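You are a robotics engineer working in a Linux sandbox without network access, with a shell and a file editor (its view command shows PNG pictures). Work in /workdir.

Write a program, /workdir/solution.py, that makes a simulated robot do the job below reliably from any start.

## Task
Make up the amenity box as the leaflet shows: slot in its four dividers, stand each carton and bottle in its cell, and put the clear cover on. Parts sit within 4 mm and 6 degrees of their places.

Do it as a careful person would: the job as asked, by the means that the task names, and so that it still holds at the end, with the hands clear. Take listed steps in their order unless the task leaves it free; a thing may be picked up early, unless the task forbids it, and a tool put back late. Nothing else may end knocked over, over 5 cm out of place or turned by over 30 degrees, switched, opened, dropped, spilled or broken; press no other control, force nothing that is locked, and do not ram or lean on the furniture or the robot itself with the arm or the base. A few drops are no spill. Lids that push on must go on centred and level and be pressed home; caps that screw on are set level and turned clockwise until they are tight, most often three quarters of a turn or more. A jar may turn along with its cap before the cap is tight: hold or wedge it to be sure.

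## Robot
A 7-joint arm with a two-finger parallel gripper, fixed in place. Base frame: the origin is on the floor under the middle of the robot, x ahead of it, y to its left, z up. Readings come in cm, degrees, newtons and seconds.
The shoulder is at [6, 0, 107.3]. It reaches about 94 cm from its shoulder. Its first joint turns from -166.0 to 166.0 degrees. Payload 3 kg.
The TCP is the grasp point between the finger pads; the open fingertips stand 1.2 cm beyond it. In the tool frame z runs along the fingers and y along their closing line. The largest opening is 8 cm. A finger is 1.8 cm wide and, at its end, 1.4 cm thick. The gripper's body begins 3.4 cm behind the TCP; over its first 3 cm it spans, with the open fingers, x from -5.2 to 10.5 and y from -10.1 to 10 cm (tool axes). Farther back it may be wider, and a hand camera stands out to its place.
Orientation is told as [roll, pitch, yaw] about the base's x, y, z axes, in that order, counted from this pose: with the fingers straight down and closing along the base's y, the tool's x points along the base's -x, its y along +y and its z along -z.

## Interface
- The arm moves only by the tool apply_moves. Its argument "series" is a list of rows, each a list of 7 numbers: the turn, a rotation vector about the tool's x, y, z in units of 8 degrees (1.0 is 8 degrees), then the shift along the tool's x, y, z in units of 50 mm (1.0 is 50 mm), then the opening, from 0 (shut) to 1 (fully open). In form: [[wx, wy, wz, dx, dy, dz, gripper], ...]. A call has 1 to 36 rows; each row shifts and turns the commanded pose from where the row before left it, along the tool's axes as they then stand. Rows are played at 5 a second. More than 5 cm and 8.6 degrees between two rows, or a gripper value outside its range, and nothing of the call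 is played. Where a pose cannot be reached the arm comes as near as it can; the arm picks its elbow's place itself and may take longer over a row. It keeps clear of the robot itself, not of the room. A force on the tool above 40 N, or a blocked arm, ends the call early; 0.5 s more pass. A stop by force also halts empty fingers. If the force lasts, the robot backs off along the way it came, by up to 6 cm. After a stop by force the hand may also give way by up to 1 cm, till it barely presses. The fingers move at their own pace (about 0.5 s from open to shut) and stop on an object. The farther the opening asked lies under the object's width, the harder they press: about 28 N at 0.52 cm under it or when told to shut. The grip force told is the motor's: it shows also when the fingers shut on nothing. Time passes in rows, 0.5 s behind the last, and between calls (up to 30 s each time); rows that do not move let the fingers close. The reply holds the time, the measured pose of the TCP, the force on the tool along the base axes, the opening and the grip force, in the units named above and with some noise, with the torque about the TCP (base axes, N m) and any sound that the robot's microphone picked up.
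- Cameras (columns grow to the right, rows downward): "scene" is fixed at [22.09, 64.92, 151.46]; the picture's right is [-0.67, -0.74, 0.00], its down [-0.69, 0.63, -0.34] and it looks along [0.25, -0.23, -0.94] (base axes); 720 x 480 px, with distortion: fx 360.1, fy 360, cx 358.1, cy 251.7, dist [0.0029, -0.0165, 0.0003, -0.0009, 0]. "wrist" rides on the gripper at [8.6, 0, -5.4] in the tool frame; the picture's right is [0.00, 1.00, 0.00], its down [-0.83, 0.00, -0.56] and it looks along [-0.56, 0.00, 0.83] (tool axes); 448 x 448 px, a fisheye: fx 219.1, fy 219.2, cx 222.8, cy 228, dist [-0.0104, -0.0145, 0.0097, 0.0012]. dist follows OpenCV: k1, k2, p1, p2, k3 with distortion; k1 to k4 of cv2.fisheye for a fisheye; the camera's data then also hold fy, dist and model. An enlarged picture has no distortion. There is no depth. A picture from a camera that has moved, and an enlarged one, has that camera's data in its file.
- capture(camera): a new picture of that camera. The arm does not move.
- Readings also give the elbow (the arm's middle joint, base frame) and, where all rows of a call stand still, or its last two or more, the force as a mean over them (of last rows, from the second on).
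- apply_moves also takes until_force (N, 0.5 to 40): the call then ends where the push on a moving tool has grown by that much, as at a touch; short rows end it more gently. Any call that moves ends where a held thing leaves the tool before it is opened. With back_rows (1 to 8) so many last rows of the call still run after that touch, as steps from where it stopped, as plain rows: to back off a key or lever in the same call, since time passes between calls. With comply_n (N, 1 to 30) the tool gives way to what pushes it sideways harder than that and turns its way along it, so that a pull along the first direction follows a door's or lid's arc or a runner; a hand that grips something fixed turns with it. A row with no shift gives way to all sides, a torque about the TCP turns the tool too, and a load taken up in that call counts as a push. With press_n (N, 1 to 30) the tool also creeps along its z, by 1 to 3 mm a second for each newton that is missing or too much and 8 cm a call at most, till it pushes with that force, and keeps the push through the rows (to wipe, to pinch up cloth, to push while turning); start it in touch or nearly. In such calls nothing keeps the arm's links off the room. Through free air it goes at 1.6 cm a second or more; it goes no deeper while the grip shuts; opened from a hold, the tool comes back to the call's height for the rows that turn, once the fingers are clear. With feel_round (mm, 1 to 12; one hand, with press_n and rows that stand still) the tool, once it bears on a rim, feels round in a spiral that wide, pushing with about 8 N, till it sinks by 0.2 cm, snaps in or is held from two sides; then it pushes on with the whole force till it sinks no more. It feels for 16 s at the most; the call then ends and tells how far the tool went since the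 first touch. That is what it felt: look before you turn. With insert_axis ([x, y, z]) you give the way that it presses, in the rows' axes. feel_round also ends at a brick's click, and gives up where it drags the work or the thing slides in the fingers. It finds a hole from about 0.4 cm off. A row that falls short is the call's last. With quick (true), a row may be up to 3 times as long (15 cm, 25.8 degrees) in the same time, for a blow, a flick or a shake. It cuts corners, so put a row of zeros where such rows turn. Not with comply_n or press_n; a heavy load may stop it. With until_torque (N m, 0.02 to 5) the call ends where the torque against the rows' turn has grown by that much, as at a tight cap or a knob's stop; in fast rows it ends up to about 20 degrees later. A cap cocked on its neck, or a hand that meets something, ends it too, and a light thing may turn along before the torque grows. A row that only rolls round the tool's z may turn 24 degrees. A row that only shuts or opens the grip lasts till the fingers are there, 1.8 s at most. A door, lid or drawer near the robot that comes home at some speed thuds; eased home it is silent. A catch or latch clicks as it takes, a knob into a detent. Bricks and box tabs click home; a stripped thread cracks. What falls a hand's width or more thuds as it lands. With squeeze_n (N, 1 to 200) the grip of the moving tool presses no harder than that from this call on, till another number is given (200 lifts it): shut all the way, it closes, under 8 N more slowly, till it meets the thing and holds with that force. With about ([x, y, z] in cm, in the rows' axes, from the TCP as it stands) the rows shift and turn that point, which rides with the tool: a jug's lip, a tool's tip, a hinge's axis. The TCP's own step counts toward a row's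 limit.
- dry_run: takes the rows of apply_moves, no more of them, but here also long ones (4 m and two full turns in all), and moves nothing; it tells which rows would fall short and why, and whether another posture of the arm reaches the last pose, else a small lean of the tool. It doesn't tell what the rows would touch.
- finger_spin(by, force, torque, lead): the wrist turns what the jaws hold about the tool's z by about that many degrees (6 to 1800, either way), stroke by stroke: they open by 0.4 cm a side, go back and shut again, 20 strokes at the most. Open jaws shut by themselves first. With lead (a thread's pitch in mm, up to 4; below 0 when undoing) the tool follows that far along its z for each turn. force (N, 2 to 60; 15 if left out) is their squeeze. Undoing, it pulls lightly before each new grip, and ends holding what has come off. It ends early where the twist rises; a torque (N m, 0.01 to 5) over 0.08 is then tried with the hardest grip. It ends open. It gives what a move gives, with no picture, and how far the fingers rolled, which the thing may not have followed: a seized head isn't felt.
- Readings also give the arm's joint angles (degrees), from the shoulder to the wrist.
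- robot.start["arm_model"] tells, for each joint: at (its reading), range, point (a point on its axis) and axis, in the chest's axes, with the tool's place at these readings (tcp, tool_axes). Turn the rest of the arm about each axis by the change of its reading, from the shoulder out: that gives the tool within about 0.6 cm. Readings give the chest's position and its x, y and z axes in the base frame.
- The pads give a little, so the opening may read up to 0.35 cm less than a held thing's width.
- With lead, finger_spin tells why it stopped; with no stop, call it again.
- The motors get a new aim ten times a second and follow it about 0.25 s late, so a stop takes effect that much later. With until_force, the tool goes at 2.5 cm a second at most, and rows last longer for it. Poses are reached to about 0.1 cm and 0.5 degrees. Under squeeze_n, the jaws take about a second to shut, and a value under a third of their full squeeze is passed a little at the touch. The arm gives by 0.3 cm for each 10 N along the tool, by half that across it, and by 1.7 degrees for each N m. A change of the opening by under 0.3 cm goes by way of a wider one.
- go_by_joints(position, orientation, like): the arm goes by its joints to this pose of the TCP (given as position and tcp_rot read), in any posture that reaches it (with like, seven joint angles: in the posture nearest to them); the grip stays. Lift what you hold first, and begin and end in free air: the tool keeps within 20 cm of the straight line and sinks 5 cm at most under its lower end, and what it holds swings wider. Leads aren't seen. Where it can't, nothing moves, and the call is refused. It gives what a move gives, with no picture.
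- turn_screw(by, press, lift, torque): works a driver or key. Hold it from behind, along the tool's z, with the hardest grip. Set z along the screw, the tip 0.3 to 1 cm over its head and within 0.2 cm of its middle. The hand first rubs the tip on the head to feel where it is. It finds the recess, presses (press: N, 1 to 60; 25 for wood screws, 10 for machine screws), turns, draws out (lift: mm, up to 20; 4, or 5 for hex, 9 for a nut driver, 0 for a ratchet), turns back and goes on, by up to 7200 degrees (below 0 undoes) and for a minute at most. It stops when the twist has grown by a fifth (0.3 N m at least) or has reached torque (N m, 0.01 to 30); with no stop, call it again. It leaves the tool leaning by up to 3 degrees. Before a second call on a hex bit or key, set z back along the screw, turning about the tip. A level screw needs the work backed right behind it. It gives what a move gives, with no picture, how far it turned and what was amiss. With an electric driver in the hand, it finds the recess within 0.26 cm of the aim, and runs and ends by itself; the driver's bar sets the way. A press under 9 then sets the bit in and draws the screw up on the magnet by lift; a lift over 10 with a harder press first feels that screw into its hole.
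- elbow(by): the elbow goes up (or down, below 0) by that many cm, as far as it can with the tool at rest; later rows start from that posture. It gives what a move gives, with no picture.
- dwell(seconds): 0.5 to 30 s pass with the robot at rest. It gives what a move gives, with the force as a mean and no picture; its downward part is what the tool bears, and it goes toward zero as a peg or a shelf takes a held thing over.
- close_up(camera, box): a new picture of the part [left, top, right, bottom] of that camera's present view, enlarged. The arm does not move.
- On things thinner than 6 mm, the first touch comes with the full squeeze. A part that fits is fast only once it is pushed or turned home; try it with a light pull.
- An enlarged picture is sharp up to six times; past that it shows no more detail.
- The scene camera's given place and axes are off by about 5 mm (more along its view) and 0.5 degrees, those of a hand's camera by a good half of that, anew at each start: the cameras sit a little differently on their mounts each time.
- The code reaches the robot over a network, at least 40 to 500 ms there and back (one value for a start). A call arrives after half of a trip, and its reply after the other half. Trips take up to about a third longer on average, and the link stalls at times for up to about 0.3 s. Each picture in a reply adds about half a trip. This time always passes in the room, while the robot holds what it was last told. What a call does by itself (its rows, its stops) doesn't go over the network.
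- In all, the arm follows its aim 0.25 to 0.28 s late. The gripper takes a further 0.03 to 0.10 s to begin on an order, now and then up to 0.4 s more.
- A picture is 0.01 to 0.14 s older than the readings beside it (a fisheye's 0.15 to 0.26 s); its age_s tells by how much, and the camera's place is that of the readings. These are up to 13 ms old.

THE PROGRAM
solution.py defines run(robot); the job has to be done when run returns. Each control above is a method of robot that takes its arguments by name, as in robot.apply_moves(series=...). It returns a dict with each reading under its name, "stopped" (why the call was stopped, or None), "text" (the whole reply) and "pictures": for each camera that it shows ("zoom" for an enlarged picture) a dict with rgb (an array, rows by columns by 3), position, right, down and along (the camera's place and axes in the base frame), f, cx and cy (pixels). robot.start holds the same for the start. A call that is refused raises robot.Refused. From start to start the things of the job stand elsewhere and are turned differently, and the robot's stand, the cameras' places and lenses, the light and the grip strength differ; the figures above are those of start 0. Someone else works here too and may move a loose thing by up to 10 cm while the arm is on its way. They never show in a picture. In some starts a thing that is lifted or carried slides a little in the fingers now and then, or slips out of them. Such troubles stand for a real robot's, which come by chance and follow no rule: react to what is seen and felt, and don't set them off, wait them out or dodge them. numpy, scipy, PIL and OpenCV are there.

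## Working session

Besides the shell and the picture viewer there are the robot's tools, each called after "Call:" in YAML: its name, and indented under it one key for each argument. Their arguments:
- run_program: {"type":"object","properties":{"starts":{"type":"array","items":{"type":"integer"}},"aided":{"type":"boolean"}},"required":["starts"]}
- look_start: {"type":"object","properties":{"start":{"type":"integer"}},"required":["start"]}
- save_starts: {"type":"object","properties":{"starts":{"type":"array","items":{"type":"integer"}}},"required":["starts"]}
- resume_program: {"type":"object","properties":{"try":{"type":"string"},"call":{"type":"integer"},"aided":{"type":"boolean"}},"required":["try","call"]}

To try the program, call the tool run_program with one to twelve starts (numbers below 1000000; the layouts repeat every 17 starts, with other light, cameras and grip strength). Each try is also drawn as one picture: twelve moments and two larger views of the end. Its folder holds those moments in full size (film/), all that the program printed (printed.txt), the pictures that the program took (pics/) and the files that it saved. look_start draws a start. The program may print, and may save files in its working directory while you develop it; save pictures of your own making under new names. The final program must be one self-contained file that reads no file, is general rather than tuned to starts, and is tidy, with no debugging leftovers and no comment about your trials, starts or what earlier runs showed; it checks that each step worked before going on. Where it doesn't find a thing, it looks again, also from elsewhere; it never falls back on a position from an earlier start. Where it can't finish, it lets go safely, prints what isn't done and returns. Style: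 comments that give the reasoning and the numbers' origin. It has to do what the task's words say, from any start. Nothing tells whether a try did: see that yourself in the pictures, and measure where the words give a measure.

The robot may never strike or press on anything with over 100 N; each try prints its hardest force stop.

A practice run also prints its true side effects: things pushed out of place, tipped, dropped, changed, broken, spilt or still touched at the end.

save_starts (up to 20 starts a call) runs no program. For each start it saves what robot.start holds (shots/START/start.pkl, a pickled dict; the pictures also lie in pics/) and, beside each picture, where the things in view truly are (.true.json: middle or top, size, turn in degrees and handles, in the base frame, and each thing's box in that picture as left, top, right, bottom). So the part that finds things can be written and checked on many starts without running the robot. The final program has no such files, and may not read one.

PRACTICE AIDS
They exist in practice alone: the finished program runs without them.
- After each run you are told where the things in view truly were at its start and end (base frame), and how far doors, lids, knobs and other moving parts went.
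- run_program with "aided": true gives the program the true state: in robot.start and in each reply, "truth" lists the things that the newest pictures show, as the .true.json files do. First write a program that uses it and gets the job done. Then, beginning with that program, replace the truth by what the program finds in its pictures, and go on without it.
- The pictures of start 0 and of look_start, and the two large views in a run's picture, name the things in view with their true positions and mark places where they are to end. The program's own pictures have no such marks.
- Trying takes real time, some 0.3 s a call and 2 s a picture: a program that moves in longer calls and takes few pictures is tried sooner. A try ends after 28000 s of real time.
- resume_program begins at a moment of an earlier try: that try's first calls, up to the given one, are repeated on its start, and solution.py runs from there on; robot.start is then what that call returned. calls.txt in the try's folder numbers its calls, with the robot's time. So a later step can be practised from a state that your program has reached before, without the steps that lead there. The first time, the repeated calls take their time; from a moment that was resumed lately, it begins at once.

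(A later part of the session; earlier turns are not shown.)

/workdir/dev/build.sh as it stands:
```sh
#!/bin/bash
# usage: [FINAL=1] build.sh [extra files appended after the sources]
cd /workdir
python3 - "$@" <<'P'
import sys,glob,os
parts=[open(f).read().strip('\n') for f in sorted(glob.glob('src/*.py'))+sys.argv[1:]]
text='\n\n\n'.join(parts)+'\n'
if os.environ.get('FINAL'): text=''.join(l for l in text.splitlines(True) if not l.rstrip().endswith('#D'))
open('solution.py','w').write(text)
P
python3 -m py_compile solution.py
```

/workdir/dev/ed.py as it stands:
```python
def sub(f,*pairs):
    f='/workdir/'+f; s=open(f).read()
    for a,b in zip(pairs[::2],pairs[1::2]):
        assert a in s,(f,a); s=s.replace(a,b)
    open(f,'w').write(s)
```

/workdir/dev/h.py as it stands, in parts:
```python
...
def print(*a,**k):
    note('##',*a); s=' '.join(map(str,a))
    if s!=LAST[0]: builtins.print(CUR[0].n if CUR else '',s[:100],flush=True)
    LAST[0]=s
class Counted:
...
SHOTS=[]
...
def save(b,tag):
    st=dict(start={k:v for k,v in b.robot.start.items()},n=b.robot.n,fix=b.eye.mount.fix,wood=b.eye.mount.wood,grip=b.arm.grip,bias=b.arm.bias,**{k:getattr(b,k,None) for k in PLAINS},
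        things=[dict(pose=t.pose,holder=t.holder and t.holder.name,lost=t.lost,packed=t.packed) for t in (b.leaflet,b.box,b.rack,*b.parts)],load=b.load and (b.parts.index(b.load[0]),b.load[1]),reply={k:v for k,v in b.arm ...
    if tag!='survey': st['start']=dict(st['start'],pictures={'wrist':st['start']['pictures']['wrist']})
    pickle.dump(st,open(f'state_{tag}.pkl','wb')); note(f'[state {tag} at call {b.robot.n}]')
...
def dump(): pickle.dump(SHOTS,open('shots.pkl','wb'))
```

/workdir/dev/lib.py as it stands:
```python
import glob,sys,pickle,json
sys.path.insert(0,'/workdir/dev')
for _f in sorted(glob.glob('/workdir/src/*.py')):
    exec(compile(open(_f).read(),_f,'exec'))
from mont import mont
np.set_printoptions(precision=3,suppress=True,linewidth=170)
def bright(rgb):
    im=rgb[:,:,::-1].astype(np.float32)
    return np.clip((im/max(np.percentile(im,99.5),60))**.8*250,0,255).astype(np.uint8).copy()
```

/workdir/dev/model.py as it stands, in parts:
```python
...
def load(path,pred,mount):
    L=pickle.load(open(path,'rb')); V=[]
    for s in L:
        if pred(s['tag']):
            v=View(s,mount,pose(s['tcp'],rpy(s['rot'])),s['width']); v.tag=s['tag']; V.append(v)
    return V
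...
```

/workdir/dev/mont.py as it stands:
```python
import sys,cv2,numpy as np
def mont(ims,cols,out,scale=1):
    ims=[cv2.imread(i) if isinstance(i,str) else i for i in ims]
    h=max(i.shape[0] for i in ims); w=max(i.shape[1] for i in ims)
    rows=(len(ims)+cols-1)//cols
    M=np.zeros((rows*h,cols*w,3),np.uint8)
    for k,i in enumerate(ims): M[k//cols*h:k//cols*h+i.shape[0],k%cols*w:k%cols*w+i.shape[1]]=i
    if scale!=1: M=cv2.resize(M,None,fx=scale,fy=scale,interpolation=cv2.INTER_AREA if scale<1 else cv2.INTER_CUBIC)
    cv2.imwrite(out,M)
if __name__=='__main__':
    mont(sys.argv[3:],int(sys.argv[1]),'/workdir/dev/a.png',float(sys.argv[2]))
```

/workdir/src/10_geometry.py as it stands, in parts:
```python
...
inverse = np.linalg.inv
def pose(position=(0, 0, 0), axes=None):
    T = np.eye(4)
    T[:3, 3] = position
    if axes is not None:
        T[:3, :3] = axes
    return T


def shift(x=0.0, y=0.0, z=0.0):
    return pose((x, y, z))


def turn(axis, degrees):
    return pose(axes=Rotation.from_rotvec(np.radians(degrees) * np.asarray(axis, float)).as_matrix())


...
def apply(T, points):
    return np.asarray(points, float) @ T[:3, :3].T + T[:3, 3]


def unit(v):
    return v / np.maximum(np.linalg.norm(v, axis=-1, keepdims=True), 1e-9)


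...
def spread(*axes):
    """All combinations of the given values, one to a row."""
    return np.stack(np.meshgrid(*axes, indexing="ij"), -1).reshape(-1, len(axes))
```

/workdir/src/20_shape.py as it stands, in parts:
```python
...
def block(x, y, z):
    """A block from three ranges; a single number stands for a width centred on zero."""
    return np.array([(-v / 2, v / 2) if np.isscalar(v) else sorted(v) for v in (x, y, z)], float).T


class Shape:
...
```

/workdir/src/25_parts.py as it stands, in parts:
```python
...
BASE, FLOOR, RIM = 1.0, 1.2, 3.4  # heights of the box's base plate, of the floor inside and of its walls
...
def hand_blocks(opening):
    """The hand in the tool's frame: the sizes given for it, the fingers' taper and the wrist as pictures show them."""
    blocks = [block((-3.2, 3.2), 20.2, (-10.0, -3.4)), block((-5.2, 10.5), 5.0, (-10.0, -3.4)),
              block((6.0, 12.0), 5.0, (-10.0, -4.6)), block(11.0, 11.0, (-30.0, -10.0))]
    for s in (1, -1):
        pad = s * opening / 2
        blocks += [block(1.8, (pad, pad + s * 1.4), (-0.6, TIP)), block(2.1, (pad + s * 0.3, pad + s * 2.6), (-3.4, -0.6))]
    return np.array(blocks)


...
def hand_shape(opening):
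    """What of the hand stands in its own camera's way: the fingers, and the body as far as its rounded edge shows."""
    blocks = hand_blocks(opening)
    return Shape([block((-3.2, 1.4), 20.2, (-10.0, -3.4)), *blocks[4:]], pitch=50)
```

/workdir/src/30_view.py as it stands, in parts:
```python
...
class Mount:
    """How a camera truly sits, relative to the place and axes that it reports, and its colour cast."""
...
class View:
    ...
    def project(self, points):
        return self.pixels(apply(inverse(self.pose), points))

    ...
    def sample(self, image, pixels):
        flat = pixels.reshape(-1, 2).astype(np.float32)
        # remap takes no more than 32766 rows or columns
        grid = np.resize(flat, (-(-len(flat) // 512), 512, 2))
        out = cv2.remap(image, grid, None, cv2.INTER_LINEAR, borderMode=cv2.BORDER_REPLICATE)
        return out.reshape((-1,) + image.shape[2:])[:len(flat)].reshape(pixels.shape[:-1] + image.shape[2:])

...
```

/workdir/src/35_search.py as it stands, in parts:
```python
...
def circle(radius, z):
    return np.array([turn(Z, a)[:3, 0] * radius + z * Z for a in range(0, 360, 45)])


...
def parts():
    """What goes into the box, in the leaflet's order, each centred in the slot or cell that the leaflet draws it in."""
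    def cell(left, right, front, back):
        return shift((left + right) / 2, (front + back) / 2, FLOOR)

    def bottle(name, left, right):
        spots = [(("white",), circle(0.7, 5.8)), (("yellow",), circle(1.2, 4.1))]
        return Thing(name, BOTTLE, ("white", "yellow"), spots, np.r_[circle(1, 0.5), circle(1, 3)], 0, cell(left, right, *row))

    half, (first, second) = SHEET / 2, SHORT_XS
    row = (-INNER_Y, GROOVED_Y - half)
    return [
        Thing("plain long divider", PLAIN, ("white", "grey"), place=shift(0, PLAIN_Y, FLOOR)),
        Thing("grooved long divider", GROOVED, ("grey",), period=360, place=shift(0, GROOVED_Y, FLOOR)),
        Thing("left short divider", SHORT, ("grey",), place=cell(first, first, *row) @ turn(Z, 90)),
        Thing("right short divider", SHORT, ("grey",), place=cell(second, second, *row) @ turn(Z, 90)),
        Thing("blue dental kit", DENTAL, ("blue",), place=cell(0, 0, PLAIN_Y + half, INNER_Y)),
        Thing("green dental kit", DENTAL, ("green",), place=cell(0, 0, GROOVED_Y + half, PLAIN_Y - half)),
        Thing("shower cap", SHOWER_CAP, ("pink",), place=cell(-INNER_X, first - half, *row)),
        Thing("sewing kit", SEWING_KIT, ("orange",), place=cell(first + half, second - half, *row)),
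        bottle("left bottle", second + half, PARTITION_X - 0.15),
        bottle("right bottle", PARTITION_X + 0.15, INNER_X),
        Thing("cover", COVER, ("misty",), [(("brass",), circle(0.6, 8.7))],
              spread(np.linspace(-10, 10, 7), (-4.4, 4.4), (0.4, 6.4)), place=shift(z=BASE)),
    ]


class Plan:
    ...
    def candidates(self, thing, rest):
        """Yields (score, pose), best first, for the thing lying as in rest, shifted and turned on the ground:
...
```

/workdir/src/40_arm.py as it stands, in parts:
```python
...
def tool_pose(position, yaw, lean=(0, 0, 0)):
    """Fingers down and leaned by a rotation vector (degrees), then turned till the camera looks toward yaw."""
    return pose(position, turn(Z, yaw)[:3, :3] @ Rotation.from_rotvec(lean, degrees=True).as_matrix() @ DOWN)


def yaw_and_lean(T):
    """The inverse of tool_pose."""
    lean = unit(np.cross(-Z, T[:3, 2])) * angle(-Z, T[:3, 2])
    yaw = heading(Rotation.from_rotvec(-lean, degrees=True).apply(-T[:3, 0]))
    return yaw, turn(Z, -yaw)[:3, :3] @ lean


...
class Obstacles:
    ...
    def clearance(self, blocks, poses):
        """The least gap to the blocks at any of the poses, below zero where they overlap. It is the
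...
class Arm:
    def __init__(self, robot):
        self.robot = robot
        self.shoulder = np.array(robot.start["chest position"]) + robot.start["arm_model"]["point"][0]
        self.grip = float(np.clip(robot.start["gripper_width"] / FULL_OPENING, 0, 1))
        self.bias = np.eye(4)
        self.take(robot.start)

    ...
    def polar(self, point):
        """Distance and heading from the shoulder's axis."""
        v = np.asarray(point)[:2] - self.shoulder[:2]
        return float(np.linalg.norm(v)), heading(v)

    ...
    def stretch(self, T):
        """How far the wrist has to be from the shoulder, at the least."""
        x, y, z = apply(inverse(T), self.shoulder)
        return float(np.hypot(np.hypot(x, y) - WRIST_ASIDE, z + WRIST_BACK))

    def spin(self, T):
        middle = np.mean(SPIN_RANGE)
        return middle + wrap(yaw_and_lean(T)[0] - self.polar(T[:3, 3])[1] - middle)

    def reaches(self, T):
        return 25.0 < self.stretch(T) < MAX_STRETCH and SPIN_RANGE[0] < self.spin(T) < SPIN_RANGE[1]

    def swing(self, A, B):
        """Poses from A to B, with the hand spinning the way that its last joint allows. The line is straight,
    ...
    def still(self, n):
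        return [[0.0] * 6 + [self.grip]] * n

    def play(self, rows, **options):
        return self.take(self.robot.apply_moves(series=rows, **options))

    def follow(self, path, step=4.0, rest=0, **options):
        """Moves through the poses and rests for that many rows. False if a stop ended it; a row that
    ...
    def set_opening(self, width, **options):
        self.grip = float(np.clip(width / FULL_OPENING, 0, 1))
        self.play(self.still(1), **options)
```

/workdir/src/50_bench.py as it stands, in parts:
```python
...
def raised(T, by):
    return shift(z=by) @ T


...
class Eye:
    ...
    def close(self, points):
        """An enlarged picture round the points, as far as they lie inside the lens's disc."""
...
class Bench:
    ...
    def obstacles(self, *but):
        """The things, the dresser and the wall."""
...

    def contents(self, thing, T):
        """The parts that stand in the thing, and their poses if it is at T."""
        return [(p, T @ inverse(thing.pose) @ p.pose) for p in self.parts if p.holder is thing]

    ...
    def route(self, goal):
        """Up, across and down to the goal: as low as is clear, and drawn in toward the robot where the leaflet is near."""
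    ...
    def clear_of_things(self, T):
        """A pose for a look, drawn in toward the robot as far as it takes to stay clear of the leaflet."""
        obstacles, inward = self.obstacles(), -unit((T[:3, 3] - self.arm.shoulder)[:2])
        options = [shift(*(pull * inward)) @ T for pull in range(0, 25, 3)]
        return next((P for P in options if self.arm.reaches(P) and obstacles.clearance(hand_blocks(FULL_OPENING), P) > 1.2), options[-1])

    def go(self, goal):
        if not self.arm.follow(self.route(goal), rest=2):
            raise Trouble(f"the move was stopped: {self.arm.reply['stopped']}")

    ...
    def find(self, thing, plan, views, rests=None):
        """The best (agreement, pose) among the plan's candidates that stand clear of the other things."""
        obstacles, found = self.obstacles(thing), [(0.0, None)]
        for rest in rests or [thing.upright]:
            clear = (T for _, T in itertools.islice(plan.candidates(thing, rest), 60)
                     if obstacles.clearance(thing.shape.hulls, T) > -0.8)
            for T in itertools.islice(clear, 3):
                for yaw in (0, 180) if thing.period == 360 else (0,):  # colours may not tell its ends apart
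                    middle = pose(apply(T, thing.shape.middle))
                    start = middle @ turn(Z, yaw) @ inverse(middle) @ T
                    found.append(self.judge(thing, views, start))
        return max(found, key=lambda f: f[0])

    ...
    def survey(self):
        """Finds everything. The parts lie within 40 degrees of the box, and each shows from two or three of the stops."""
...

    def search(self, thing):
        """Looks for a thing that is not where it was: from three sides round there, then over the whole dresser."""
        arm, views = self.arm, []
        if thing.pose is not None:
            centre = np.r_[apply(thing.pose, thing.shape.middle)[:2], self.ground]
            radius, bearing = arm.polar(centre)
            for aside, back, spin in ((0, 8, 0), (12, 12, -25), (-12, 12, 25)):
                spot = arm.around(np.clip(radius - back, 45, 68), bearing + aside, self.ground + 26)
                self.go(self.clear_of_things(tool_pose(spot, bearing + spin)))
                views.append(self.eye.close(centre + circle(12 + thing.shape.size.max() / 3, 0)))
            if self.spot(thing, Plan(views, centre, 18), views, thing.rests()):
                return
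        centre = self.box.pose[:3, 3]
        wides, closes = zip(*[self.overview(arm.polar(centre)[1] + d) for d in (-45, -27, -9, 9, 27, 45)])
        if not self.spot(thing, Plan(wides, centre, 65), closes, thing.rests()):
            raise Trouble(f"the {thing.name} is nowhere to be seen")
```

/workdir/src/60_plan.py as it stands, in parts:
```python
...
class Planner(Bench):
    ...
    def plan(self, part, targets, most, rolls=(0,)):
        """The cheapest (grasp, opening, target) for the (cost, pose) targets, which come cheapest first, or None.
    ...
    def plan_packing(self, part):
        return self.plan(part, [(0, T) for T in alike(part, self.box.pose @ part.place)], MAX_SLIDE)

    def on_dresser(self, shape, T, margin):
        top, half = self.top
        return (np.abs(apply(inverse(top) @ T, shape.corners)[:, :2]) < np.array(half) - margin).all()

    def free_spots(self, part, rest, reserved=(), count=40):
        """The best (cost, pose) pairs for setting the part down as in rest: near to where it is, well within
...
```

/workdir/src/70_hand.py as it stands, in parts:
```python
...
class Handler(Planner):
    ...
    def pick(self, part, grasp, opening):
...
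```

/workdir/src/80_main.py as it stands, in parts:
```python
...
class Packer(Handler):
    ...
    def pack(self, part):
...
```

```bash
cd /workdir && cat > dev/e11.py <<'P'
def run(robot):
    import pickle
    arm=Arm(robot); out=[]
    sc=robot.start['pictures']['scene']; C=np.array(sc['position'])
    arm.set_opening(3)
    P=np.array((46,46,119.)); zdir=np.array((.6,.6,-.5)); s=unit(P-7*unit(zdir)-C); z=unit(zdir-s*(s@zdir))
    for y in (s,unit(np.cross(z,s)),-s,-unit(np.cross(z,s))):
        T=pose(P,np.c_[np.cross(y,z),y,z]); print(arm.spin(T),yaw_and_lean(T),arm.stretch(T))
        if not arm.reaches(T): continue
        try: arm.follow(arm.swing(arm.at,T),rest=2)
        except Trouble as e: print(e)
        v=View(sc,Mount()); px=v.project(apply(arm.at,spread((-8,14),(-11,11),(-24,2)))); lo,hi=np.clip(px.min(0),0,v.size),np.clip(px.max(0),0,v.size)
        out.append((robot.close_up(camera='scene',box=[*lo.tolist(),*hi.tolist()])['pictures']['zoom'],arm.at,arm.opening)); print(arm.reply['joint angles'])
    pickle.dump(out,open('hand.pkl','wb'))
P
dev/build.sh dev/e11.py
```

```text
(no output)
```

Call:
resume_program:
  try: "runs/025_start0"
  call: 0

```text
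refused: call: 1 to 1 in that try
```

Call:
run_program:
  starts: [0]
  aided: true

```text
start 0: the program ran to its end; ended at 21 s after 7 calls; force stops 0; side effects: none; picture: runs/026_start0/film.png
truly, at the start (base frame, cm): amenity box middle [53.2, 53.0, 81.7], turned -43.0 degrees; plain long divider middle [34.6, 66.4, 82.2], turned 46.0 degrees; grooved long divider middle [37.2, 63.9, 82.2], turned 46.0 degrees; short divider middle [36.2, 58.0, 82.2], turned 46.0 degrees; short divider middle [43.1, 65.1, 82.2], turned 46.0 degrees; dental kit carton middle [60.5, 35.9, 82.0], turned -144.0 degrees; dental kit carton middle [44.1, 46.0, 82.0], turned -36.0 degrees; shower cap carton middle [62.6, 24.4, 82.3], turned -132.0 degrees; sewing kit carton middle [76.3, 22.6, 82.3], turned -163.0 degrees; lotion bottle middle [79.7, 14.8, 82.9], turned -46.0 degrees; lotion bottle middle [70.8, 14.5, 82.9], turned -97.0 degrees; clear cover middle [29.8, 73.7, 84.4], turned 46.0 degrees; divider rack middle [37.1, 64.0, 80.8], turned -44.0 degrees; leaflet middle [66.7, 63.4, 94.3], turned -45.0 degrees
truly, at the end (base frame, cm): amenity box middle [53.2, 53.0, 81.7], turned -43.0 degrees; plain long divider middle [34.6, 66.4, 82.2], turned 46.0 degrees; grooved long divider middle [37.2, 63.9, 82.2], turned 46.0 degrees; short divider middle [36.2, 58.0, 82.2], turned 46.0 degrees; short divider middle [43.1, 65.1, 82.2], turned 46.0 degrees; dental kit carton middle [60.5, 35.9, 82.0], turned -144.0 degrees; dental kit carton middle [44.1, 46.0, 82.0], turned -36.0 degrees; shower cap carton middle [62.6, 24.4, 82.3], turned -132.0 degrees; sewing kit carton middle [76.3, 22.6, 82.3], turned -163.0 degrees; lotion bottle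 middle [79.7, 14.8, 82.9], turned -46.0 degrees; clear cover middle [29.8, 73.7, 84.4], turned 46.0 degrees; leaflet middle [66.7, 63.4, 94.3], turned -45.0 degrees; divider rack middle [37.1, 64.0, 80.8], turned -44.0 degrees
143.17066394242 (-167.82423472807932, array([-51.98805986,  49.16870214,   0.        ])) 39.895455437412465
[131.8, -42.9, -80.4, 123.0, -130.0, 12.3, -44.1]
53.17066394242002 (102.1757652719207, array([-49.16870214, -51.98805986,   0.        ])) 39.895455437412465
[99.3, -4.1, -59.9, 136.8, -36.7, -29.3, -20.3]
-36.82933605757998 (12.175765271920692, array([ 51.98805986, -49.16870214,   0.        ])) 39.895455437412465
[130.2, -23.6, -73.9, 139.7, 14.2, -25.8, 12.1]
-126.82933605758001 (-77.82423472807932, array([49.16870214, 51.98805986,  0.        ])) 39.895455437412465
```

```bash
cd /workdir/dev && cat > t28.py <<'P'
from lib import *
L=pickle.load(open('../runs/026_start0/hand.pkl','rb')); ims=[]
for (p,H,o),plane in zip(L,'xyx'):
    v=View(p,Mount()); k=18
    a,z=np.meshgrid(np.arange(-13,14,1/k),np.arange(-26,3,1/k))
    P=np.stack([a,0*a,z] if plane=='x' else [0*a,a,z],-1)
    im=bright(v.sample(v.rgb,v.project(apply(H,P))))
    for t in range(-12,14,2): cv2.line(im,(int((t+13)*k),0),(int((t+13)*k),999),(0,255,0) if t else (0,0,255),1) if t%4==0 else 0; cv2.putText(im,str(t),(int((t+13)*k)-8,12),0,.4,(255,255,0))
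    for t in range(-24,3,2): cv2.line(im,(0,int((t+26)*k)),(999,int((t+26)*k)),(0,255,0) if t else (0,0,255),1) if t%4==0 else 0; cv2.putText(im,str(t),(0,int((t+26)*k)),0,.4,(255,255,0))
    ims.append(im); print(apply(inverse(H),v.pose[:3,3]))
mont(ims,3,'a.png')
print(pickle.load(open('../shots/0/start.pkl','rb'))['arm_model'])
P
python3 t28.py
```

```text
[ -0.056 -44.12   -6.785]
[-44.092  -0.015  -6.611]
[ 0.145 44.126 -6.724]
{'at': [54.14, -11.9, 0.13, 129.43, 0.03, 62.46, 54.25], 'range': [[-164.0, 164.0], [-99.0, 99.0], [-164.0, 164.0], [6.0, 174.0], [-164.0, 164.0], [-33.0, 179.0], [-209.0, 119.0]], 'point': [[6.0, 0.0, 0.0], [6.0, 0.0, 0.0], [2.18, -5.28, 30.92], [6.9, 1.27, 32.62], [29.01, 32.01, 22.19], [29.01, 32.01, 22.19], [34.15, 39.15, 11.49]], 'axis': [[0.0, 0.0, 1.0], [-0.8105, 0.5858, 0.0], [-0.1208, -0.1672, 0.9785], [-0.8118, 0.584, -0.0005], [0.518, 0.7197, -0.4622], [-0.8117, 0.5841, -0.0001], [0.0001, 0.0001, -1.0]], 'slides': [False, False, False, False, False, False, False], 'tcp': [34.15, 39.15, 1.49], 'tool_axes': [[-1.0, -0.0002, -0.0001], [-0.0002, 1.0, 0.0001], [0.0001, 0.0001, -1.0]]}
```

View /workdir/dev/a.png

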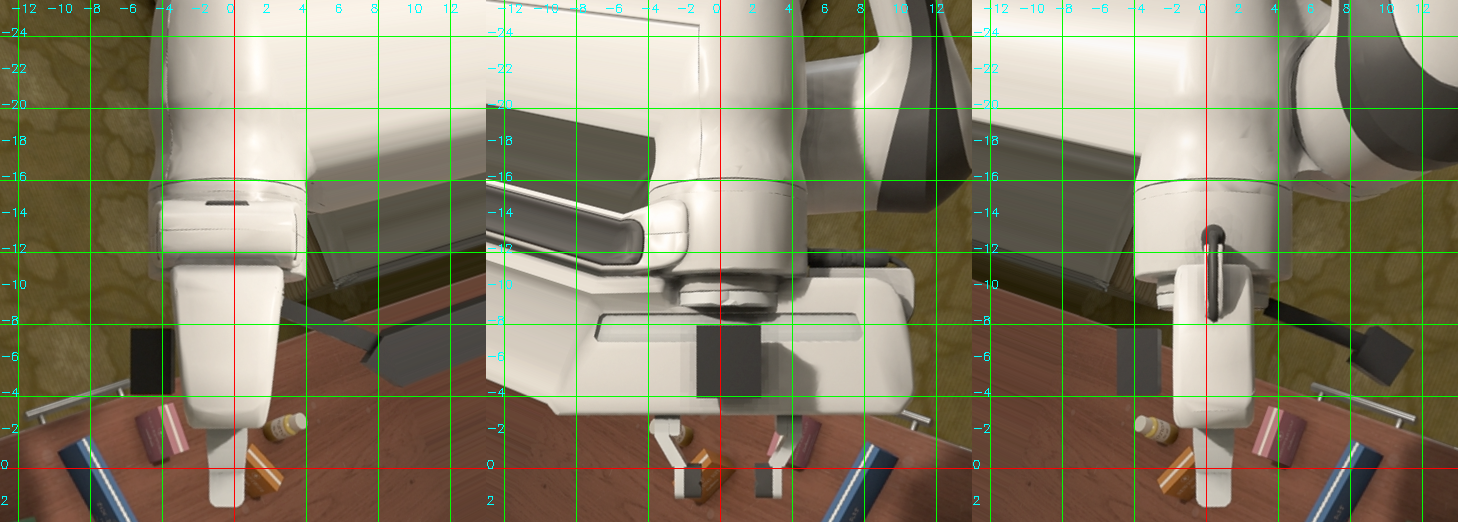

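```bash
cd /workdir/dev && python3 - <<'P'
from ed import sub
sub('src/25_parts.py','''    """The hand in the tool's frame: the sizes given for it, the fingers' taper and the wrist as pictures show them."""
    blocks = [block((-3.2, 3.2), 20.2, (-10.0, -3.4)), block((-5.2, 10.5), 5.0, (-10.0, -3.4)),
              block((6.0, 12.0), 5.0, (-10.0, -4.6)), block(11.0, 11.0, (-30.0, -10.0))]
''','''    """The hand in the tool's frame, within the sizes given for it, as the scene camera shows it from the side:
    the body, the block on its back, the camera with its bracket, the wrist, and last the tapering fingers."""
    blocks = [block(5.4, 20.2, (-10.0, -3.4)), block((-5.3, 0), 4.4, (-8.7, -4.7)), block((7.0, 10.5), 4.6, (-6.4, -5.0)),
              block((0, 11.4), 4.6, (-10.5, -6.4)), block(11.0, 11.0, (-30.0, -10.0))]
''','''    blocks = hand_blocks(opening)
    return Shape([block((-3.2, 1.4), 20.2, (-10.0, -3.4)), *blocks[4:]], pitch=50)''','''    return Shape([block((-3.2, 1.4), 20.2, (-10.0, -3.4)), *hand_blocks(opening)[-4:]], pitch=50)''')
sub('src/35_search.py','place=shift(z=BASE)','place=shift(z=FLOOR)')
sub('src/60_plan.py','''    def on_dresser(self, shape, T, margin):
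        top, half = self.top
        return (np.abs(apply(inverse(top) @ T, shape.corners)[:, :2]) < np.array(half) - margin).all()

''','')
sub('src/50_bench.py','''    def contents(self''','''    def on_dresser(self, shape, T, margin):
        top, half = self.top
        return (np.abs(apply(inverse(top) @ T, shape.corners)[:, :2]) < np.array(half) - margin).all()

    def contents(self''',
'''            clear = (T for _, T in itertools.islice(plan.candidates(thing, rest), 60)
                     if obstacles.clearance(thing.shape.hulls, T) > -0.8)
            for T in itertools.islice(clear, 3):
''','''            clear = (T for _, T in itertools.islice(plan.candidates(thing, rest), 200)
                     if (self.top is None or self.on_dresser(thing.shape, T, -5)) and obstacles.clearance(thing.shape.hulls, T) > -0.8)
            for T in itertools.islice(clear, 4):
''',
'''    def search(self, thing):''','''    def views_round(self, centre, radius):
        """Enlarged pictures of the ground round the centre from four sides, each some 30 degrees off the vertical."""
        bearing, views = self.arm.polar(centre)[1], []
        for spin in sorted((-80, 0, 80, 170), reverse=bool(self.arm.spin(self.arm.at) > 45)):
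            spot = centre - 7 * turn(Z, bearing + spin)[:3, 0] + 22 * Z
            self.go(self.clear_of_things(tool_pose(spot, bearing + spin)))
            views.append(self.eye.close(centre + circle(radius, 0)))
        return views

    def search(self, thing):''')
open('/workdir/dev/e10.py','w').write('''def run(robot):
    b=Packer(Counted(robot)); arm=b.arm; rng=np.random.default_rng(int(abs(robot.start['chest position'][2]*1e3+robot.start['contact_force'][0]*77+robot.start['pictures']['scene']['f']*100)))
    drops=[]
    try:
        b.survey(); save(b,'survey')
        n=rng.integers(0,4)
        for p in b.parts[:n]: b.pack(p)
        for k in [n,*rng.permutation([4,5,6,7,8])[:4],10]:
            p=b.parts[k]; plan=b.plan_packing(p)
            if not plan: continue
            try:
                b.pick(p,*plan[:2]); held=b.load[1]
                path=b.route(raised(plan[2],6)@inverse(held)); m=int(max(0,rng.uniform(-.5,1))*(len(path)-2))
                rows=[r for r,_ in arm.rows(path[:m+1],3)][:30]; arm.grip=(b.width+1)/8
                rows=[r[:6]+[arm.grip if i>=len(rows)-2 else r[6]] for i,r in enumerate(rows)]
                arm.play(rows+arm.still(2)); p.pose,p.lost,b.load=arm.at@held,True,None
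            except Trouble as e: print(e)
            c=np.r_[apply(p.pose,p.shape.middle)[:2],b.ground]; n0=len(SHOTS)
            V=b.views_round(c,12+p.shape.size.max()/3)
            drops.append((k,p.pose.copy(),[s['tag'] for s in SHOTS[n0:]]))
    except Trouble as e:
        print('TROUBLE',e)
    finally: dump(); pickle.dump(drops,open('drops.pkl','wb'))
''')
P
cd ..; dev/build.sh dev/h.py dev/e10.py
```

```text
(no output)
```

Call:
run_program:
  starts: [58,59,60,62,63,64,65,66]
  aided: true

```text
start 58: the program ran to its end; ended at 471 s after 230 calls; force stops 0; side effects: none; picture: runs/027_start58/film.png
truly, at the start (base frame, cm): amenity box middle [37.2, 57.3, 81.7], turned -42.0 degrees; plain long divider middle [21.2, 73.5, 82.2], turned 45.0 degrees; grooved long divider middle [23.8, 71.0, 82.2], turned 45.0 degrees; short divider middle [22.6, 65.1, 82.2], turned 45.0 degrees; short divider middle [29.7, 72.1, 82.2], turned 45.0 degrees; dental kit carton middle [45.0, 42.6, 82.0], turned 42.0 degrees; dental kit carton middle [74.9, 33.3, 82.0], turned -107.0 degrees; shower cap carton middle [50.6, 26.6, 82.3], turned 147.0 degrees; sewing kit carton middle [58.0, 28.6, 82.3], turned 59.0 degrees; lotion bottle middle [61.2, 23.0, 82.9], turned 63.0 degrees; lotion bottle middle [68.7, 46.2, 82.9], turned 121.0 degrees; clear cover middle [13.3, 79.4, 84.4], turned 44.0 degrees; leaflet middle [50.7, 71.5, 94.3], turned -47.0 degrees
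truly, at the end (base frame, cm): amenity box middle [37.2, 57.3, 81.7], turned -41.0 degrees; plain long divider middle [38.4, 58.6, 82.8], turned -41.0 degrees; grooved long divider middle [36.6, 56.6, 82.8], turned -41.0 degrees; short divider middle [32.7, 57.8, 82.8], turned 49.0 degrees; short divider middle [36.2, 54.9, 82.0], turned -126.0 degrees; dental kit carton middle [45.0, 43.0, 82.0], turned 42.0 degrees; dental kit carton middle [74.9, 33.3, 82.0], turned -107.0 degrees; shower cap carton middle [50.6, 26.7, 82.3], turned 147.0 degrees; sewing kit carton middle [57.8, 28.7, 82.3], turned 59.0 degrees; lotion bottle middle [54.4, 22.3, 81.3], turned 94.0 degrees; lotion bottle middle [68.7, 46.2, 82.9], turned 121.0 degrees; clear cover middle [13.3, 79.4, 84.4], turned 44.0 degrees; divider rack middle [23.8, 71.0, 80.8], turned -45.0 degrees
truly, parts that move: top amenity cupboard drawer slides from 0 (shut) to 308 (open) mm: 0 at the start, 0 to 0 on the way, 0 at the end; left amenity cupboard door turns from 0 (shut) to 108 (open) degrees: 0 at the start, 0 to 0 on the way, 0 at the end

start 59: the program crashed; ended at 384 s after 211 calls; force stops 0; side effects: none; picture: runs/027_start59/film.png
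truly, at the start (base frame, cm): amenity box middle [48.3, 55.4, 81.7], turned -48.0 degrees; plain long divider middle [31.8, 70.0, 82.2], turned 45.0 degrees; grooved long divider middle [34.4, 67.4, 82.2], turned 45.0 degrees; short divider middle [33.2, 61.5, 82.2], turned 45.0 degrees; short divider middle [40.3, 68.6, 82.2], turned 45.0 degrees; dental kit carton middle [38.9, 47.6, 82.0], turned 134.0 degrees; dental kit carton middle [67.0, 42.7, 82.0], turned 63.0 degrees; shower cap carton middle [59.9, 26.7, 82.3], turned 153.0 degrees; sewing kit carton middle [81.5, 37.8, 82.3], turned -54.0 degrees; lotion bottle middle [72.8, 25.7, 82.9], turned -42.0 degrees; lotion bottle middle [53.3, 34.5, 82.9], turned -104.0 degrees; clear cover middle [22.7, 73.7, 84.4], turned 46.0 degrees
truly, at the end (base frame, cm): amenity box middle [48.6, 49.8, 81.7], turned -49.0 degrees; plain long divider middle [49.9, 50.9, 82.8], turned 131.0 degrees; grooved long divider middle [47.9, 49.2, 82.8], turned -49.0 degrees; short divider middle [44.3, 51.0, 82.8], turned 41.0 degrees; short divider middle [61.0, 52.2, 80.2], turned -173.0 degrees; dental kit carton middle [38.9, 47.5, 82.0], turned 134.0 degrees; dental kit carton middle [63.4, 44.5, 81.2], turned 94.0 degrees; shower cap carton middle [59.9, 26.7, 82.3], turned 153.0 degrees; sewing kit carton middle [49.6, 47.3, 86.7], turned -50.0 degrees; lotion bottle middle [72.8, 25.7, 82.9], turned -42.0 degrees; lotion bottle middle [51.8, 34.1, 81.3], turned 179.0 degrees; clear cover middle [22.7, 73.7, 84.4], turned 46.0 degrees; divider rack middle [34.3, 67.5, 80.8], turned -45.0 degrees; leaflet middle [56.0, 73.4, 94.3], turned -45.0 degrees
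truly, parts that move: top amenity cupboard drawer slides from 0 (shut) to 308 (open) mm: 0 at the start, 0 to 0 on the way, 0 at the end; left amenity cupboard door turns from 0 (shut) to 108 (open) degrees: 0 at the start, 0 to 0 on the way, 0 at the end
31 plain long divider: the box is no longer where it was
Traceback (most recent call last):
  File "solution.py", line 1632, in run
    p=b.parts[k]; plan=b.plan_packing(p)
                       ~~~~~~~~~~~~~~^^^
  File "solution.py", line 1215, in plan_packing
    return self.plan(part, [(0, T) for T in alike(part, self.box.pose @ part.place)], MAX_SLIDE)
           ~~~~~~~~~^^^^^^^^^^^^^^^^^^^^^^^^^^^^^^^^^^^^^^^^^^^^^^^^^^^^^^^^^^^^^^^^^^^^^^^^^^^^
  File "solution.py", line 1196, in plan
    for grasp in sorted(grasps(part, part.pose, rolls), key=lambda g: g.cost) if targets else ():
                 ~~~~~~^^^^^^^^^^^^^^^^^^^^^^^^^^^^^^^^^^^^^^^^^^^^^^^^^^^^^^
  File "solution.py", line 1151, in grasps
    for (top, width, height, cost), (depth, pitch) in itertools.product(holds(part, T), stances):
                                                      ~~~~~~~~~~~~~~~~~^^^^^^^^^^^^^^^^^^^^^^^^^
  File "solution.py", line 1125, in holds
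    shape, up = part.shape, T[2, :3]
                            ~^^^^^^^
TypeError: 'NoneType' object is not subscriptable

start 60: the program ran to its end; ended at 394 s after 214 calls; force stops 0; side effects: none; picture: runs/027_start60/film.png
truly, at the start (base frame, cm): amenity box middle [39.4, 67.0, 81.7], turned -49.0 degrees; plain long divider middle [21.2, 80.6, 82.2], turned 45.0 degrees; grooved long divider middle [23.8, 78.0, 82.2], turned 45.0 degrees; short divider middle [22.6, 72.1, 82.2], turned 45.0 degrees; short divider middle [29.7, 79.2, 82.2], turned 45.0 degrees; dental kit carton middle [48.1, 52.4, 82.0], turned 45.0 degrees; dental kit carton middle [61.3, 30.9, 82.0], turned -34.0 degrees; shower cap carton middle [59.2, 53.3, 82.3], turned -159.0 degrees; sewing kit carton middle [37.6, 50.1, 82.3], turned -140.0 degrees; lotion bottle middle [65.0, 48.1, 82.9], turned 70.0 degrees; lotion bottle middle [48.4, 44.2, 82.9], turned -83.0 degrees; clear cover middle [12.9, 85.5, 84.4], turned 53.0 degrees
truly, at the end (base frame, cm): amenity box middle [37.7, 65.6, 81.7], turned -48.0 degrees; plain long divider middle [39.0, 66.7, 82.8], turned 132.0 degrees; grooved long divider middle [23.8, 78.0, 82.2], turned 45.0 degrees; short divider middle [33.4, 66.7, 82.8], turned 42.0 degrees; short divider middle [27.0, 74.6, 80.8], turned -89.0 degrees; dental kit carton middle [48.2, 52.5, 82.0], turned 45.0 degrees; dental kit carton middle [61.2, 30.7, 82.0], turned -34.0 degrees; shower cap carton middle [59.2, 53.3, 82.3], turned -159.0 degrees; sewing kit carton middle [32.1, 58.0, 81.1], turned -63.0 degrees; lotion bottle middle [65.0, 48.0, 82.9], turned 70.0 degrees; lotion bottle middle [48.4, 44.2, 82.9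], turned -83.0 degrees; clear cover middle [12.8, 85.6, 84.4], turned 53.0 degrees; divider rack middle [23.8, 78.1, 80.8], turned -45.0 degrees; leaflet middle [50.5, 80.2, 94.3], turned -44.0 degrees
truly, parts that move: top amenity cupboard drawer slides from 0 (shut) to 308 (open) mm: 0 at the start, 0 to 0 on the way, 0 at the end; left amenity cupboard door turns from 0 (shut) to 108 (open) degrees: 0 at the start, 0 to 0 on the way, 0 at the end
78 grooved long divider: the jaws did not shut on the grooved long divider
84 grooved long divider: there is no way to take hold of the grooved long divider

start 62: the program ran to its end; ended at 311 s after 163 calls; force stops 0; side effects: none; picture: runs/027_start62/film.png
truly, at the start (base frame, cm): amenity box middle [48.6, 50.3, 81.7], turned -152.0 degrees; plain long divider middle [34.9, 65.4, 82.2], turned 50.0 degrees; grooved long divider middle [37.7, 63.1, 82.2], turned 50.0 degrees; short divider middle [37.0, 57.1, 82.2], turned 50.0 degrees; short divider middle [43.5, 64.8, 82.2], turned 50.0 degrees; dental kit carton middle [79.4, 41.8, 82.0], turned -135.0 degrees; dental kit carton middle [63.0, 34.0, 82.0], turned 61.0 degrees; shower cap carton middle [68.5, 26.4, 82.3], turned 68.0 degrees; sewing kit carton middle [86.8, 21.7, 82.3], turned -50.0 degrees; lotion bottle middle [56.5, 40.0, 82.9], turned 118.0 degrees; lotion bottle middle [80.5, 17.8, 82.9], turned -108.0 degrees; clear cover middle [26.5, 72.3, 84.4], turned 49.0 degrees; divider rack middle [37.6, 63.2, 80.8], turned -40.0 degrees
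truly, at the end (base frame, cm): amenity box middle [48.6, 50.3, 81.7], turned -152.0 degrees; plain long divider middle [49.4, 48.7, 82.8], turned 28.0 degrees; grooved long divider middle [38.1, 63.7, 82.2], turned 50.0 degrees; short divider middle [37.1, 57.0, 82.2], turned 50.0 degrees; short divider middle [43.5, 64.7, 82.2], turned 50.0 degrees; dental kit carton middle [79.4, 41.7, 82.0], turned -135.0 degrees; dental kit carton middle [63.0, 34.0, 82.0], turned 62.0 degrees; sewing kit carton middle [86.8, 21.6, 82.3], turned -50.0 degrees; lotion bottle middle [80.5, 17.8, 82.9], turned -108.0 degrees; clear cover middle [39.0, 57.6, 86.0], turned 41.0 degrees; divider rack middle [37.7, 63.1, 80.8], turned -40.0 degrees; leaflet middle [65.3, 63.9, 94.3], turned -45.0 degrees
truly, parts that move: top amenity cupboard drawer slides from 0 (shut) to 308 (open) mm: 0 at the start, 0 to 0 on the way, 0 at the end; left amenity cupboard door turns from 0 (shut) to 108 (open) degrees: 0 at the start, 0 to 0 on the way, 0 at the end

start 63: the program ran to its end; ended at 343 s after 186 calls; force stops 0; side effects: none; picture: runs/027_start63/film.png
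truly, at the start (base frame, cm): amenity box middle [48.2, -43.3, 81.7], turned 76.0 degrees; plain long divider middle [66.2, -27.5, 82.2], turned -44.0 degrees; grooved long divider middle [63.7, -30.1, 82.2], turned -44.0 degrees; short divider middle [57.8, -29.1, 82.2], turned -44.0 degrees; short divider middle [65.0, -36.0, 82.2], turned -44.0 degrees; dental kit carton middle [38.5, -56.2, 82.0], turned -45.0 degrees; dental kit carton middle [32.4, -84.2, 82.0], turned -128.0 degrees; shower cap carton middle [16.9, -72.5, 82.3], turned -41.0 degrees; sewing kit carton middle [34.9, -64.5, 82.3], turned -84.0 degrees; lotion bottle middle [29.1, -75.0, 82.9], turned 67.0 degrees; lotion bottle middle [20.6, -57.9, 82.9], turned 84.0 degrees; clear cover middle [75.7, -24.4, 84.4], turned -47.0 degrees; divider rack middle [63.8, -30.0, 80.8], turned -134.0 degrees
truly, at the end (base frame, cm): amenity box middle [48.3, -43.3, 81.7], turned 76.0 degrees; plain long divider middle [46.6, -42.8, 82.8], turned 76.0 degrees; grooved long divider middle [49.1, -43.4, 82.8], turned 76.0 degrees; short divider middle [51.9, -39.6, 82.3], turned -21.0 degrees; short divider middle [65.1, -36.0, 82.2], turned -43.0 degrees; dental kit carton middle [38.5, -56.2, 82.0], turned -45.0 degrees; dental kit carton middle [32.4, -84.2, 82.0], turned -128.0 degrees; shower cap carton middle [17.1, -72.5, 82.3], turned -41.0 degrees; sewing kit carton middle [35.2, -64.7, 82.3], turned -84.0 degrees; lotion bottle middle [29.1, -75.0, 82.9], turned 67.0 degrees; lotion bottle middle [20.8, -57.9, 82.9], turned 85.0 degrees; clear cover middle [75.7, -24.5, 84.4], turned -47.0 degrees; divider rack middle [63.8, -30.0, 80.8], turned -133.0 degrees; leaflet middle [63.9,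 -58.2, 94.3], turned -135.0 degrees
truly, parts that move: top amenity cupboard drawer slides from 0 (shut) to 308 (open) mm: 0 at the start, 0 to 0 on the way, 0 at the end; left amenity cupboard door turns from 0 (shut) to 108 (open) degrees: 0 at the start, 0 to 0 on the way, 0 at the end

start 64: the program ran to its end; ended at 328 s after 173 calls; force stops 0; side effects: lotion on the floor; picture: runs/027_start64/film.png
truly, at the start (base frame, cm): amenity box middle [41.5, 48.2, 81.7], turned -43.0 degrees; plain long divider middle [23.0, 60.7, 82.2], turned 45.0 degrees; grooved long divider middle [25.6, 58.1, 82.2], turned 45.0 degrees; short divider middle [24.5, 52.2, 82.2], turned 45.0 degrees; short divider middle [31.5, 59.3, 82.2], turned 45.0 degrees; dental kit carton middle [53.5, 28.8, 82.0], turned 135.0 degrees; dental kit carton middle [79.1, 24.6, 82.0], turned 38.0 degrees; shower cap carton middle [32.2, 41.6, 82.3], turned 116.0 degrees; sewing kit carton middle [63.0, 40.3, 82.3], turned 43.0 degrees; lotion bottle middle [49.4, 24.2, 82.9], turned 89.0 degrees; lotion bottle middle [42.1, 30.6, 82.9], turned 109.0 degrees; clear cover middle [19.0, 72.3, 84.4], turned -132.0 degrees
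truly, at the end (base frame, cm): amenity box middle [41.2, 47.9, 81.7], turned -43.0 degrees; plain long divider middle [42.4, 49.2, 82.8], turned 137.0 degrees; grooved long divider middle [32.0, 53.6, 83.3], turned -41.0 degrees; short divider middle [24.3, 51.9, 82.2], turned 44.0 degrees; short divider middle [31.5, 59.3, 82.2], turned 45.0 degrees; dental kit carton middle [53.5, 28.8, 82.0], turned 135.0 degrees; dental kit carton middle [57.0, 36.4, 81.7], turned 108.0 degrees; shower cap carton middle [33.2, 45.3, 82.3], turned 124.0 degrees; sewing kit carton middle [58.9, 43.2, 82.1], turned 105.0 degrees; lotion bottle middle [49.4, 24.2, 82.9], turned 89.0 degrees; lotion bottle middle [5.9, 45.7, 1.3], turned -87.0 degrees; clear cover middle [19.0, 72.4, 84.4], turned -132.0 degrees; divider rack middle [25.5, 58.2, 80.8], turned -45.0 degrees; leaflet middle [51.2, 64.4, 94.3], turned -42.0 degrees
truly, parts that move: top amenity cupboard drawer slides from 0 (shut) to 308 (open) mm: 0 at the start, 0 to 0 on the way, 0 at the end; left amenity cupboard door turns from 0 (shut) to 108 (open) degrees: 0 at the start, 0 to 0 on the way, -0 at the end

start 65: the program ran to its end; ended at 323 s after 162 calls; force stops 0; side effects: none; picture: runs/027_start65/film.png
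truly, at the start (base frame, cm): amenity box middle [42.3, 55.8, 81.7], turned 58.0 degrees; plain long divider middle [27.5, 71.3, 82.2], turned 32.0 degrees; grooved long divider middle [29.5, 68.2, 82.2], turned 32.0 degrees; short divider middle [27.0, 62.7, 82.2], turned 32.0 degrees; short divider middle [35.5, 68.0, 82.2], turned 32.0 degrees; dental kit carton middle [53.2, 49.8, 82.0], turned 40.0 degrees; dental kit carton middle [58.2, 46.6, 82.0], turned 46.0 degrees; shower cap carton middle [69.6, 24.8, 82.3], turned -102.0 degrees; sewing kit carton middle [64.5, 40.6, 82.3], turned -142.0 degrees; lotion bottle middle [58.9, 31.9, 82.9], turned -79.0 degrees; lotion bottle middle [72.9, 43.5, 82.9], turned -174.0 degrees; clear cover middle [19.4, 84.6, 84.4], turned 46.0 degrees; divider rack middle [29.4, 68.3, 80.8], turned -58.0 degrees
truly, at the end (base frame, cm): amenity box middle [42.3, 55.8, 81.7], turned 58.0 degrees; plain long divider middle [40.9, 56.7, 82.8], turned 58.0 degrees; grooved long divider middle [29.8, 67.4, 81.6], turned 32.0 degrees; short divider middle [27.0, 62.7, 82.2], turned 32.0 degrees; short divider middle [35.5, 68.0, 82.2], turned 32.0 degrees; dental kit carton middle [53.2, 49.8, 82.0], turned 40.0 degrees; dental kit carton middle [58.1, 46.5, 82.0], turned 46.0 degrees; shower cap carton middle [69.6, 24.8, 82.3], turned -102.0 degrees; sewing kit carton middle [44.0, 54.3, 83.5], turned -122.0 degrees; lotion bottle middle [58.9, 31.9, 82.9], turned -79.0 degrees; lotion bottle middle [72.9, 43.5, 82.9], turned -174.0 degrees; clear cover middle [19.5, 84.5, 84.4], turned 46.0 degrees; divider rack middle [29.4, 68.4, 80.8], turned -58.0 degrees; leaflet middle [53.0, 76.0, 94.3], turned -45.0 degrees
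truly, parts that move: top amenity cupboard drawer slides from 0 (shut) to 308 (open) mm: 0 at the start, 0 to 0 on the way, 0 at the end; left amenity cupboard door turns from 0 (shut) to 108 (open) degrees: 0 at the start, 0 to 0 on the way, 0 at the end

start 66: the program ran to its end; ended at 364 s after 212 calls; force stops 0; side effects: none; picture: runs/027_start66/film.png
truly, at the start (base frame, cm): amenity box middle [38.6, 52.4, 81.7], turned -41.0 degrees; plain long divider middle [24.7, 70.0, 82.2], turned 45.0 degrees; grooved long divider middle [27.3, 67.4, 82.2], turned 45.0 degrees; short divider middle [26.2, 61.5, 82.2], turned 45.0 degrees; short divider middle [33.2, 68.6, 82.2], turned 45.0 degrees; dental kit carton middle [52.7, 43.3, 82.0], turned 47.0 degrees; dental kit carton middle [65.5, 24.5, 82.0], turned -135.0 degrees; shower cap carton middle [68.0, 16.6, 82.3], turned -105.0 degrees; sewing kit carton middle [73.9, 36.6, 82.3], turned -78.0 degrees; lotion bottle middle [64.4, 46.2, 82.9], turned 111.0 degrees; lotion bottle middle [35.7, 41.4, 82.9], turned 163.0 degrees; clear cover middle [15.0, 74.8, 84.4], turned 42.0 degrees; leaflet middle [52.4, 70.1, 94.3], turned -44.0 degrees
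truly, at the end (base frame, cm): amenity box middle [38.6, 52.4, 81.7], turned -41.0 degrees; plain long divider middle [39.8, 53.7, 82.8], turned -41.0 degrees; grooved long divider middle [38.1, 51.7, 82.8], turned -41.0 degrees; short divider middle [26.7, 61.1, 82.2], turned 47.0 degrees; short divider middle [33.4, 68.7, 82.2], turned 47.0 degrees; dental kit carton middle [52.7, 43.3, 82.0], turned 46.0 degrees; dental kit carton middle [57.8, 37.8, 80.9], turned -111.0 degrees; shower cap carton middle [67.9, 16.5, 82.3], turned -105.0 degrees; sewing kit carton middle [73.9, 36.6, 82.3], turned -78.0 degrees; lotion bottle middle [64.6, 46.3, 82.9], turned 111.0 degrees; lotion bottle middle [35.3, 37.9, 81.3], turned 7.0 degrees; clear cover middle [28.6, 63.0, 86.6], turned -5.0 degrees; leaflet middle [52.4, 70.1, 94.3], turned -44.0 degrees; divider rack middle [27.4, 67.2, 80.8], turned -43.0 degrees
truly, parts that move: top amenity cupboard drawer slides from 0 (shut) to 308 (open) mm: 0 at the start, 0 to 0 on the way, 0 at the end; left amenity cupboard door turns from 0 (shut) to 108 (open) degrees: 0 at the start, 0 to 0 on the way, 0 at the end
```

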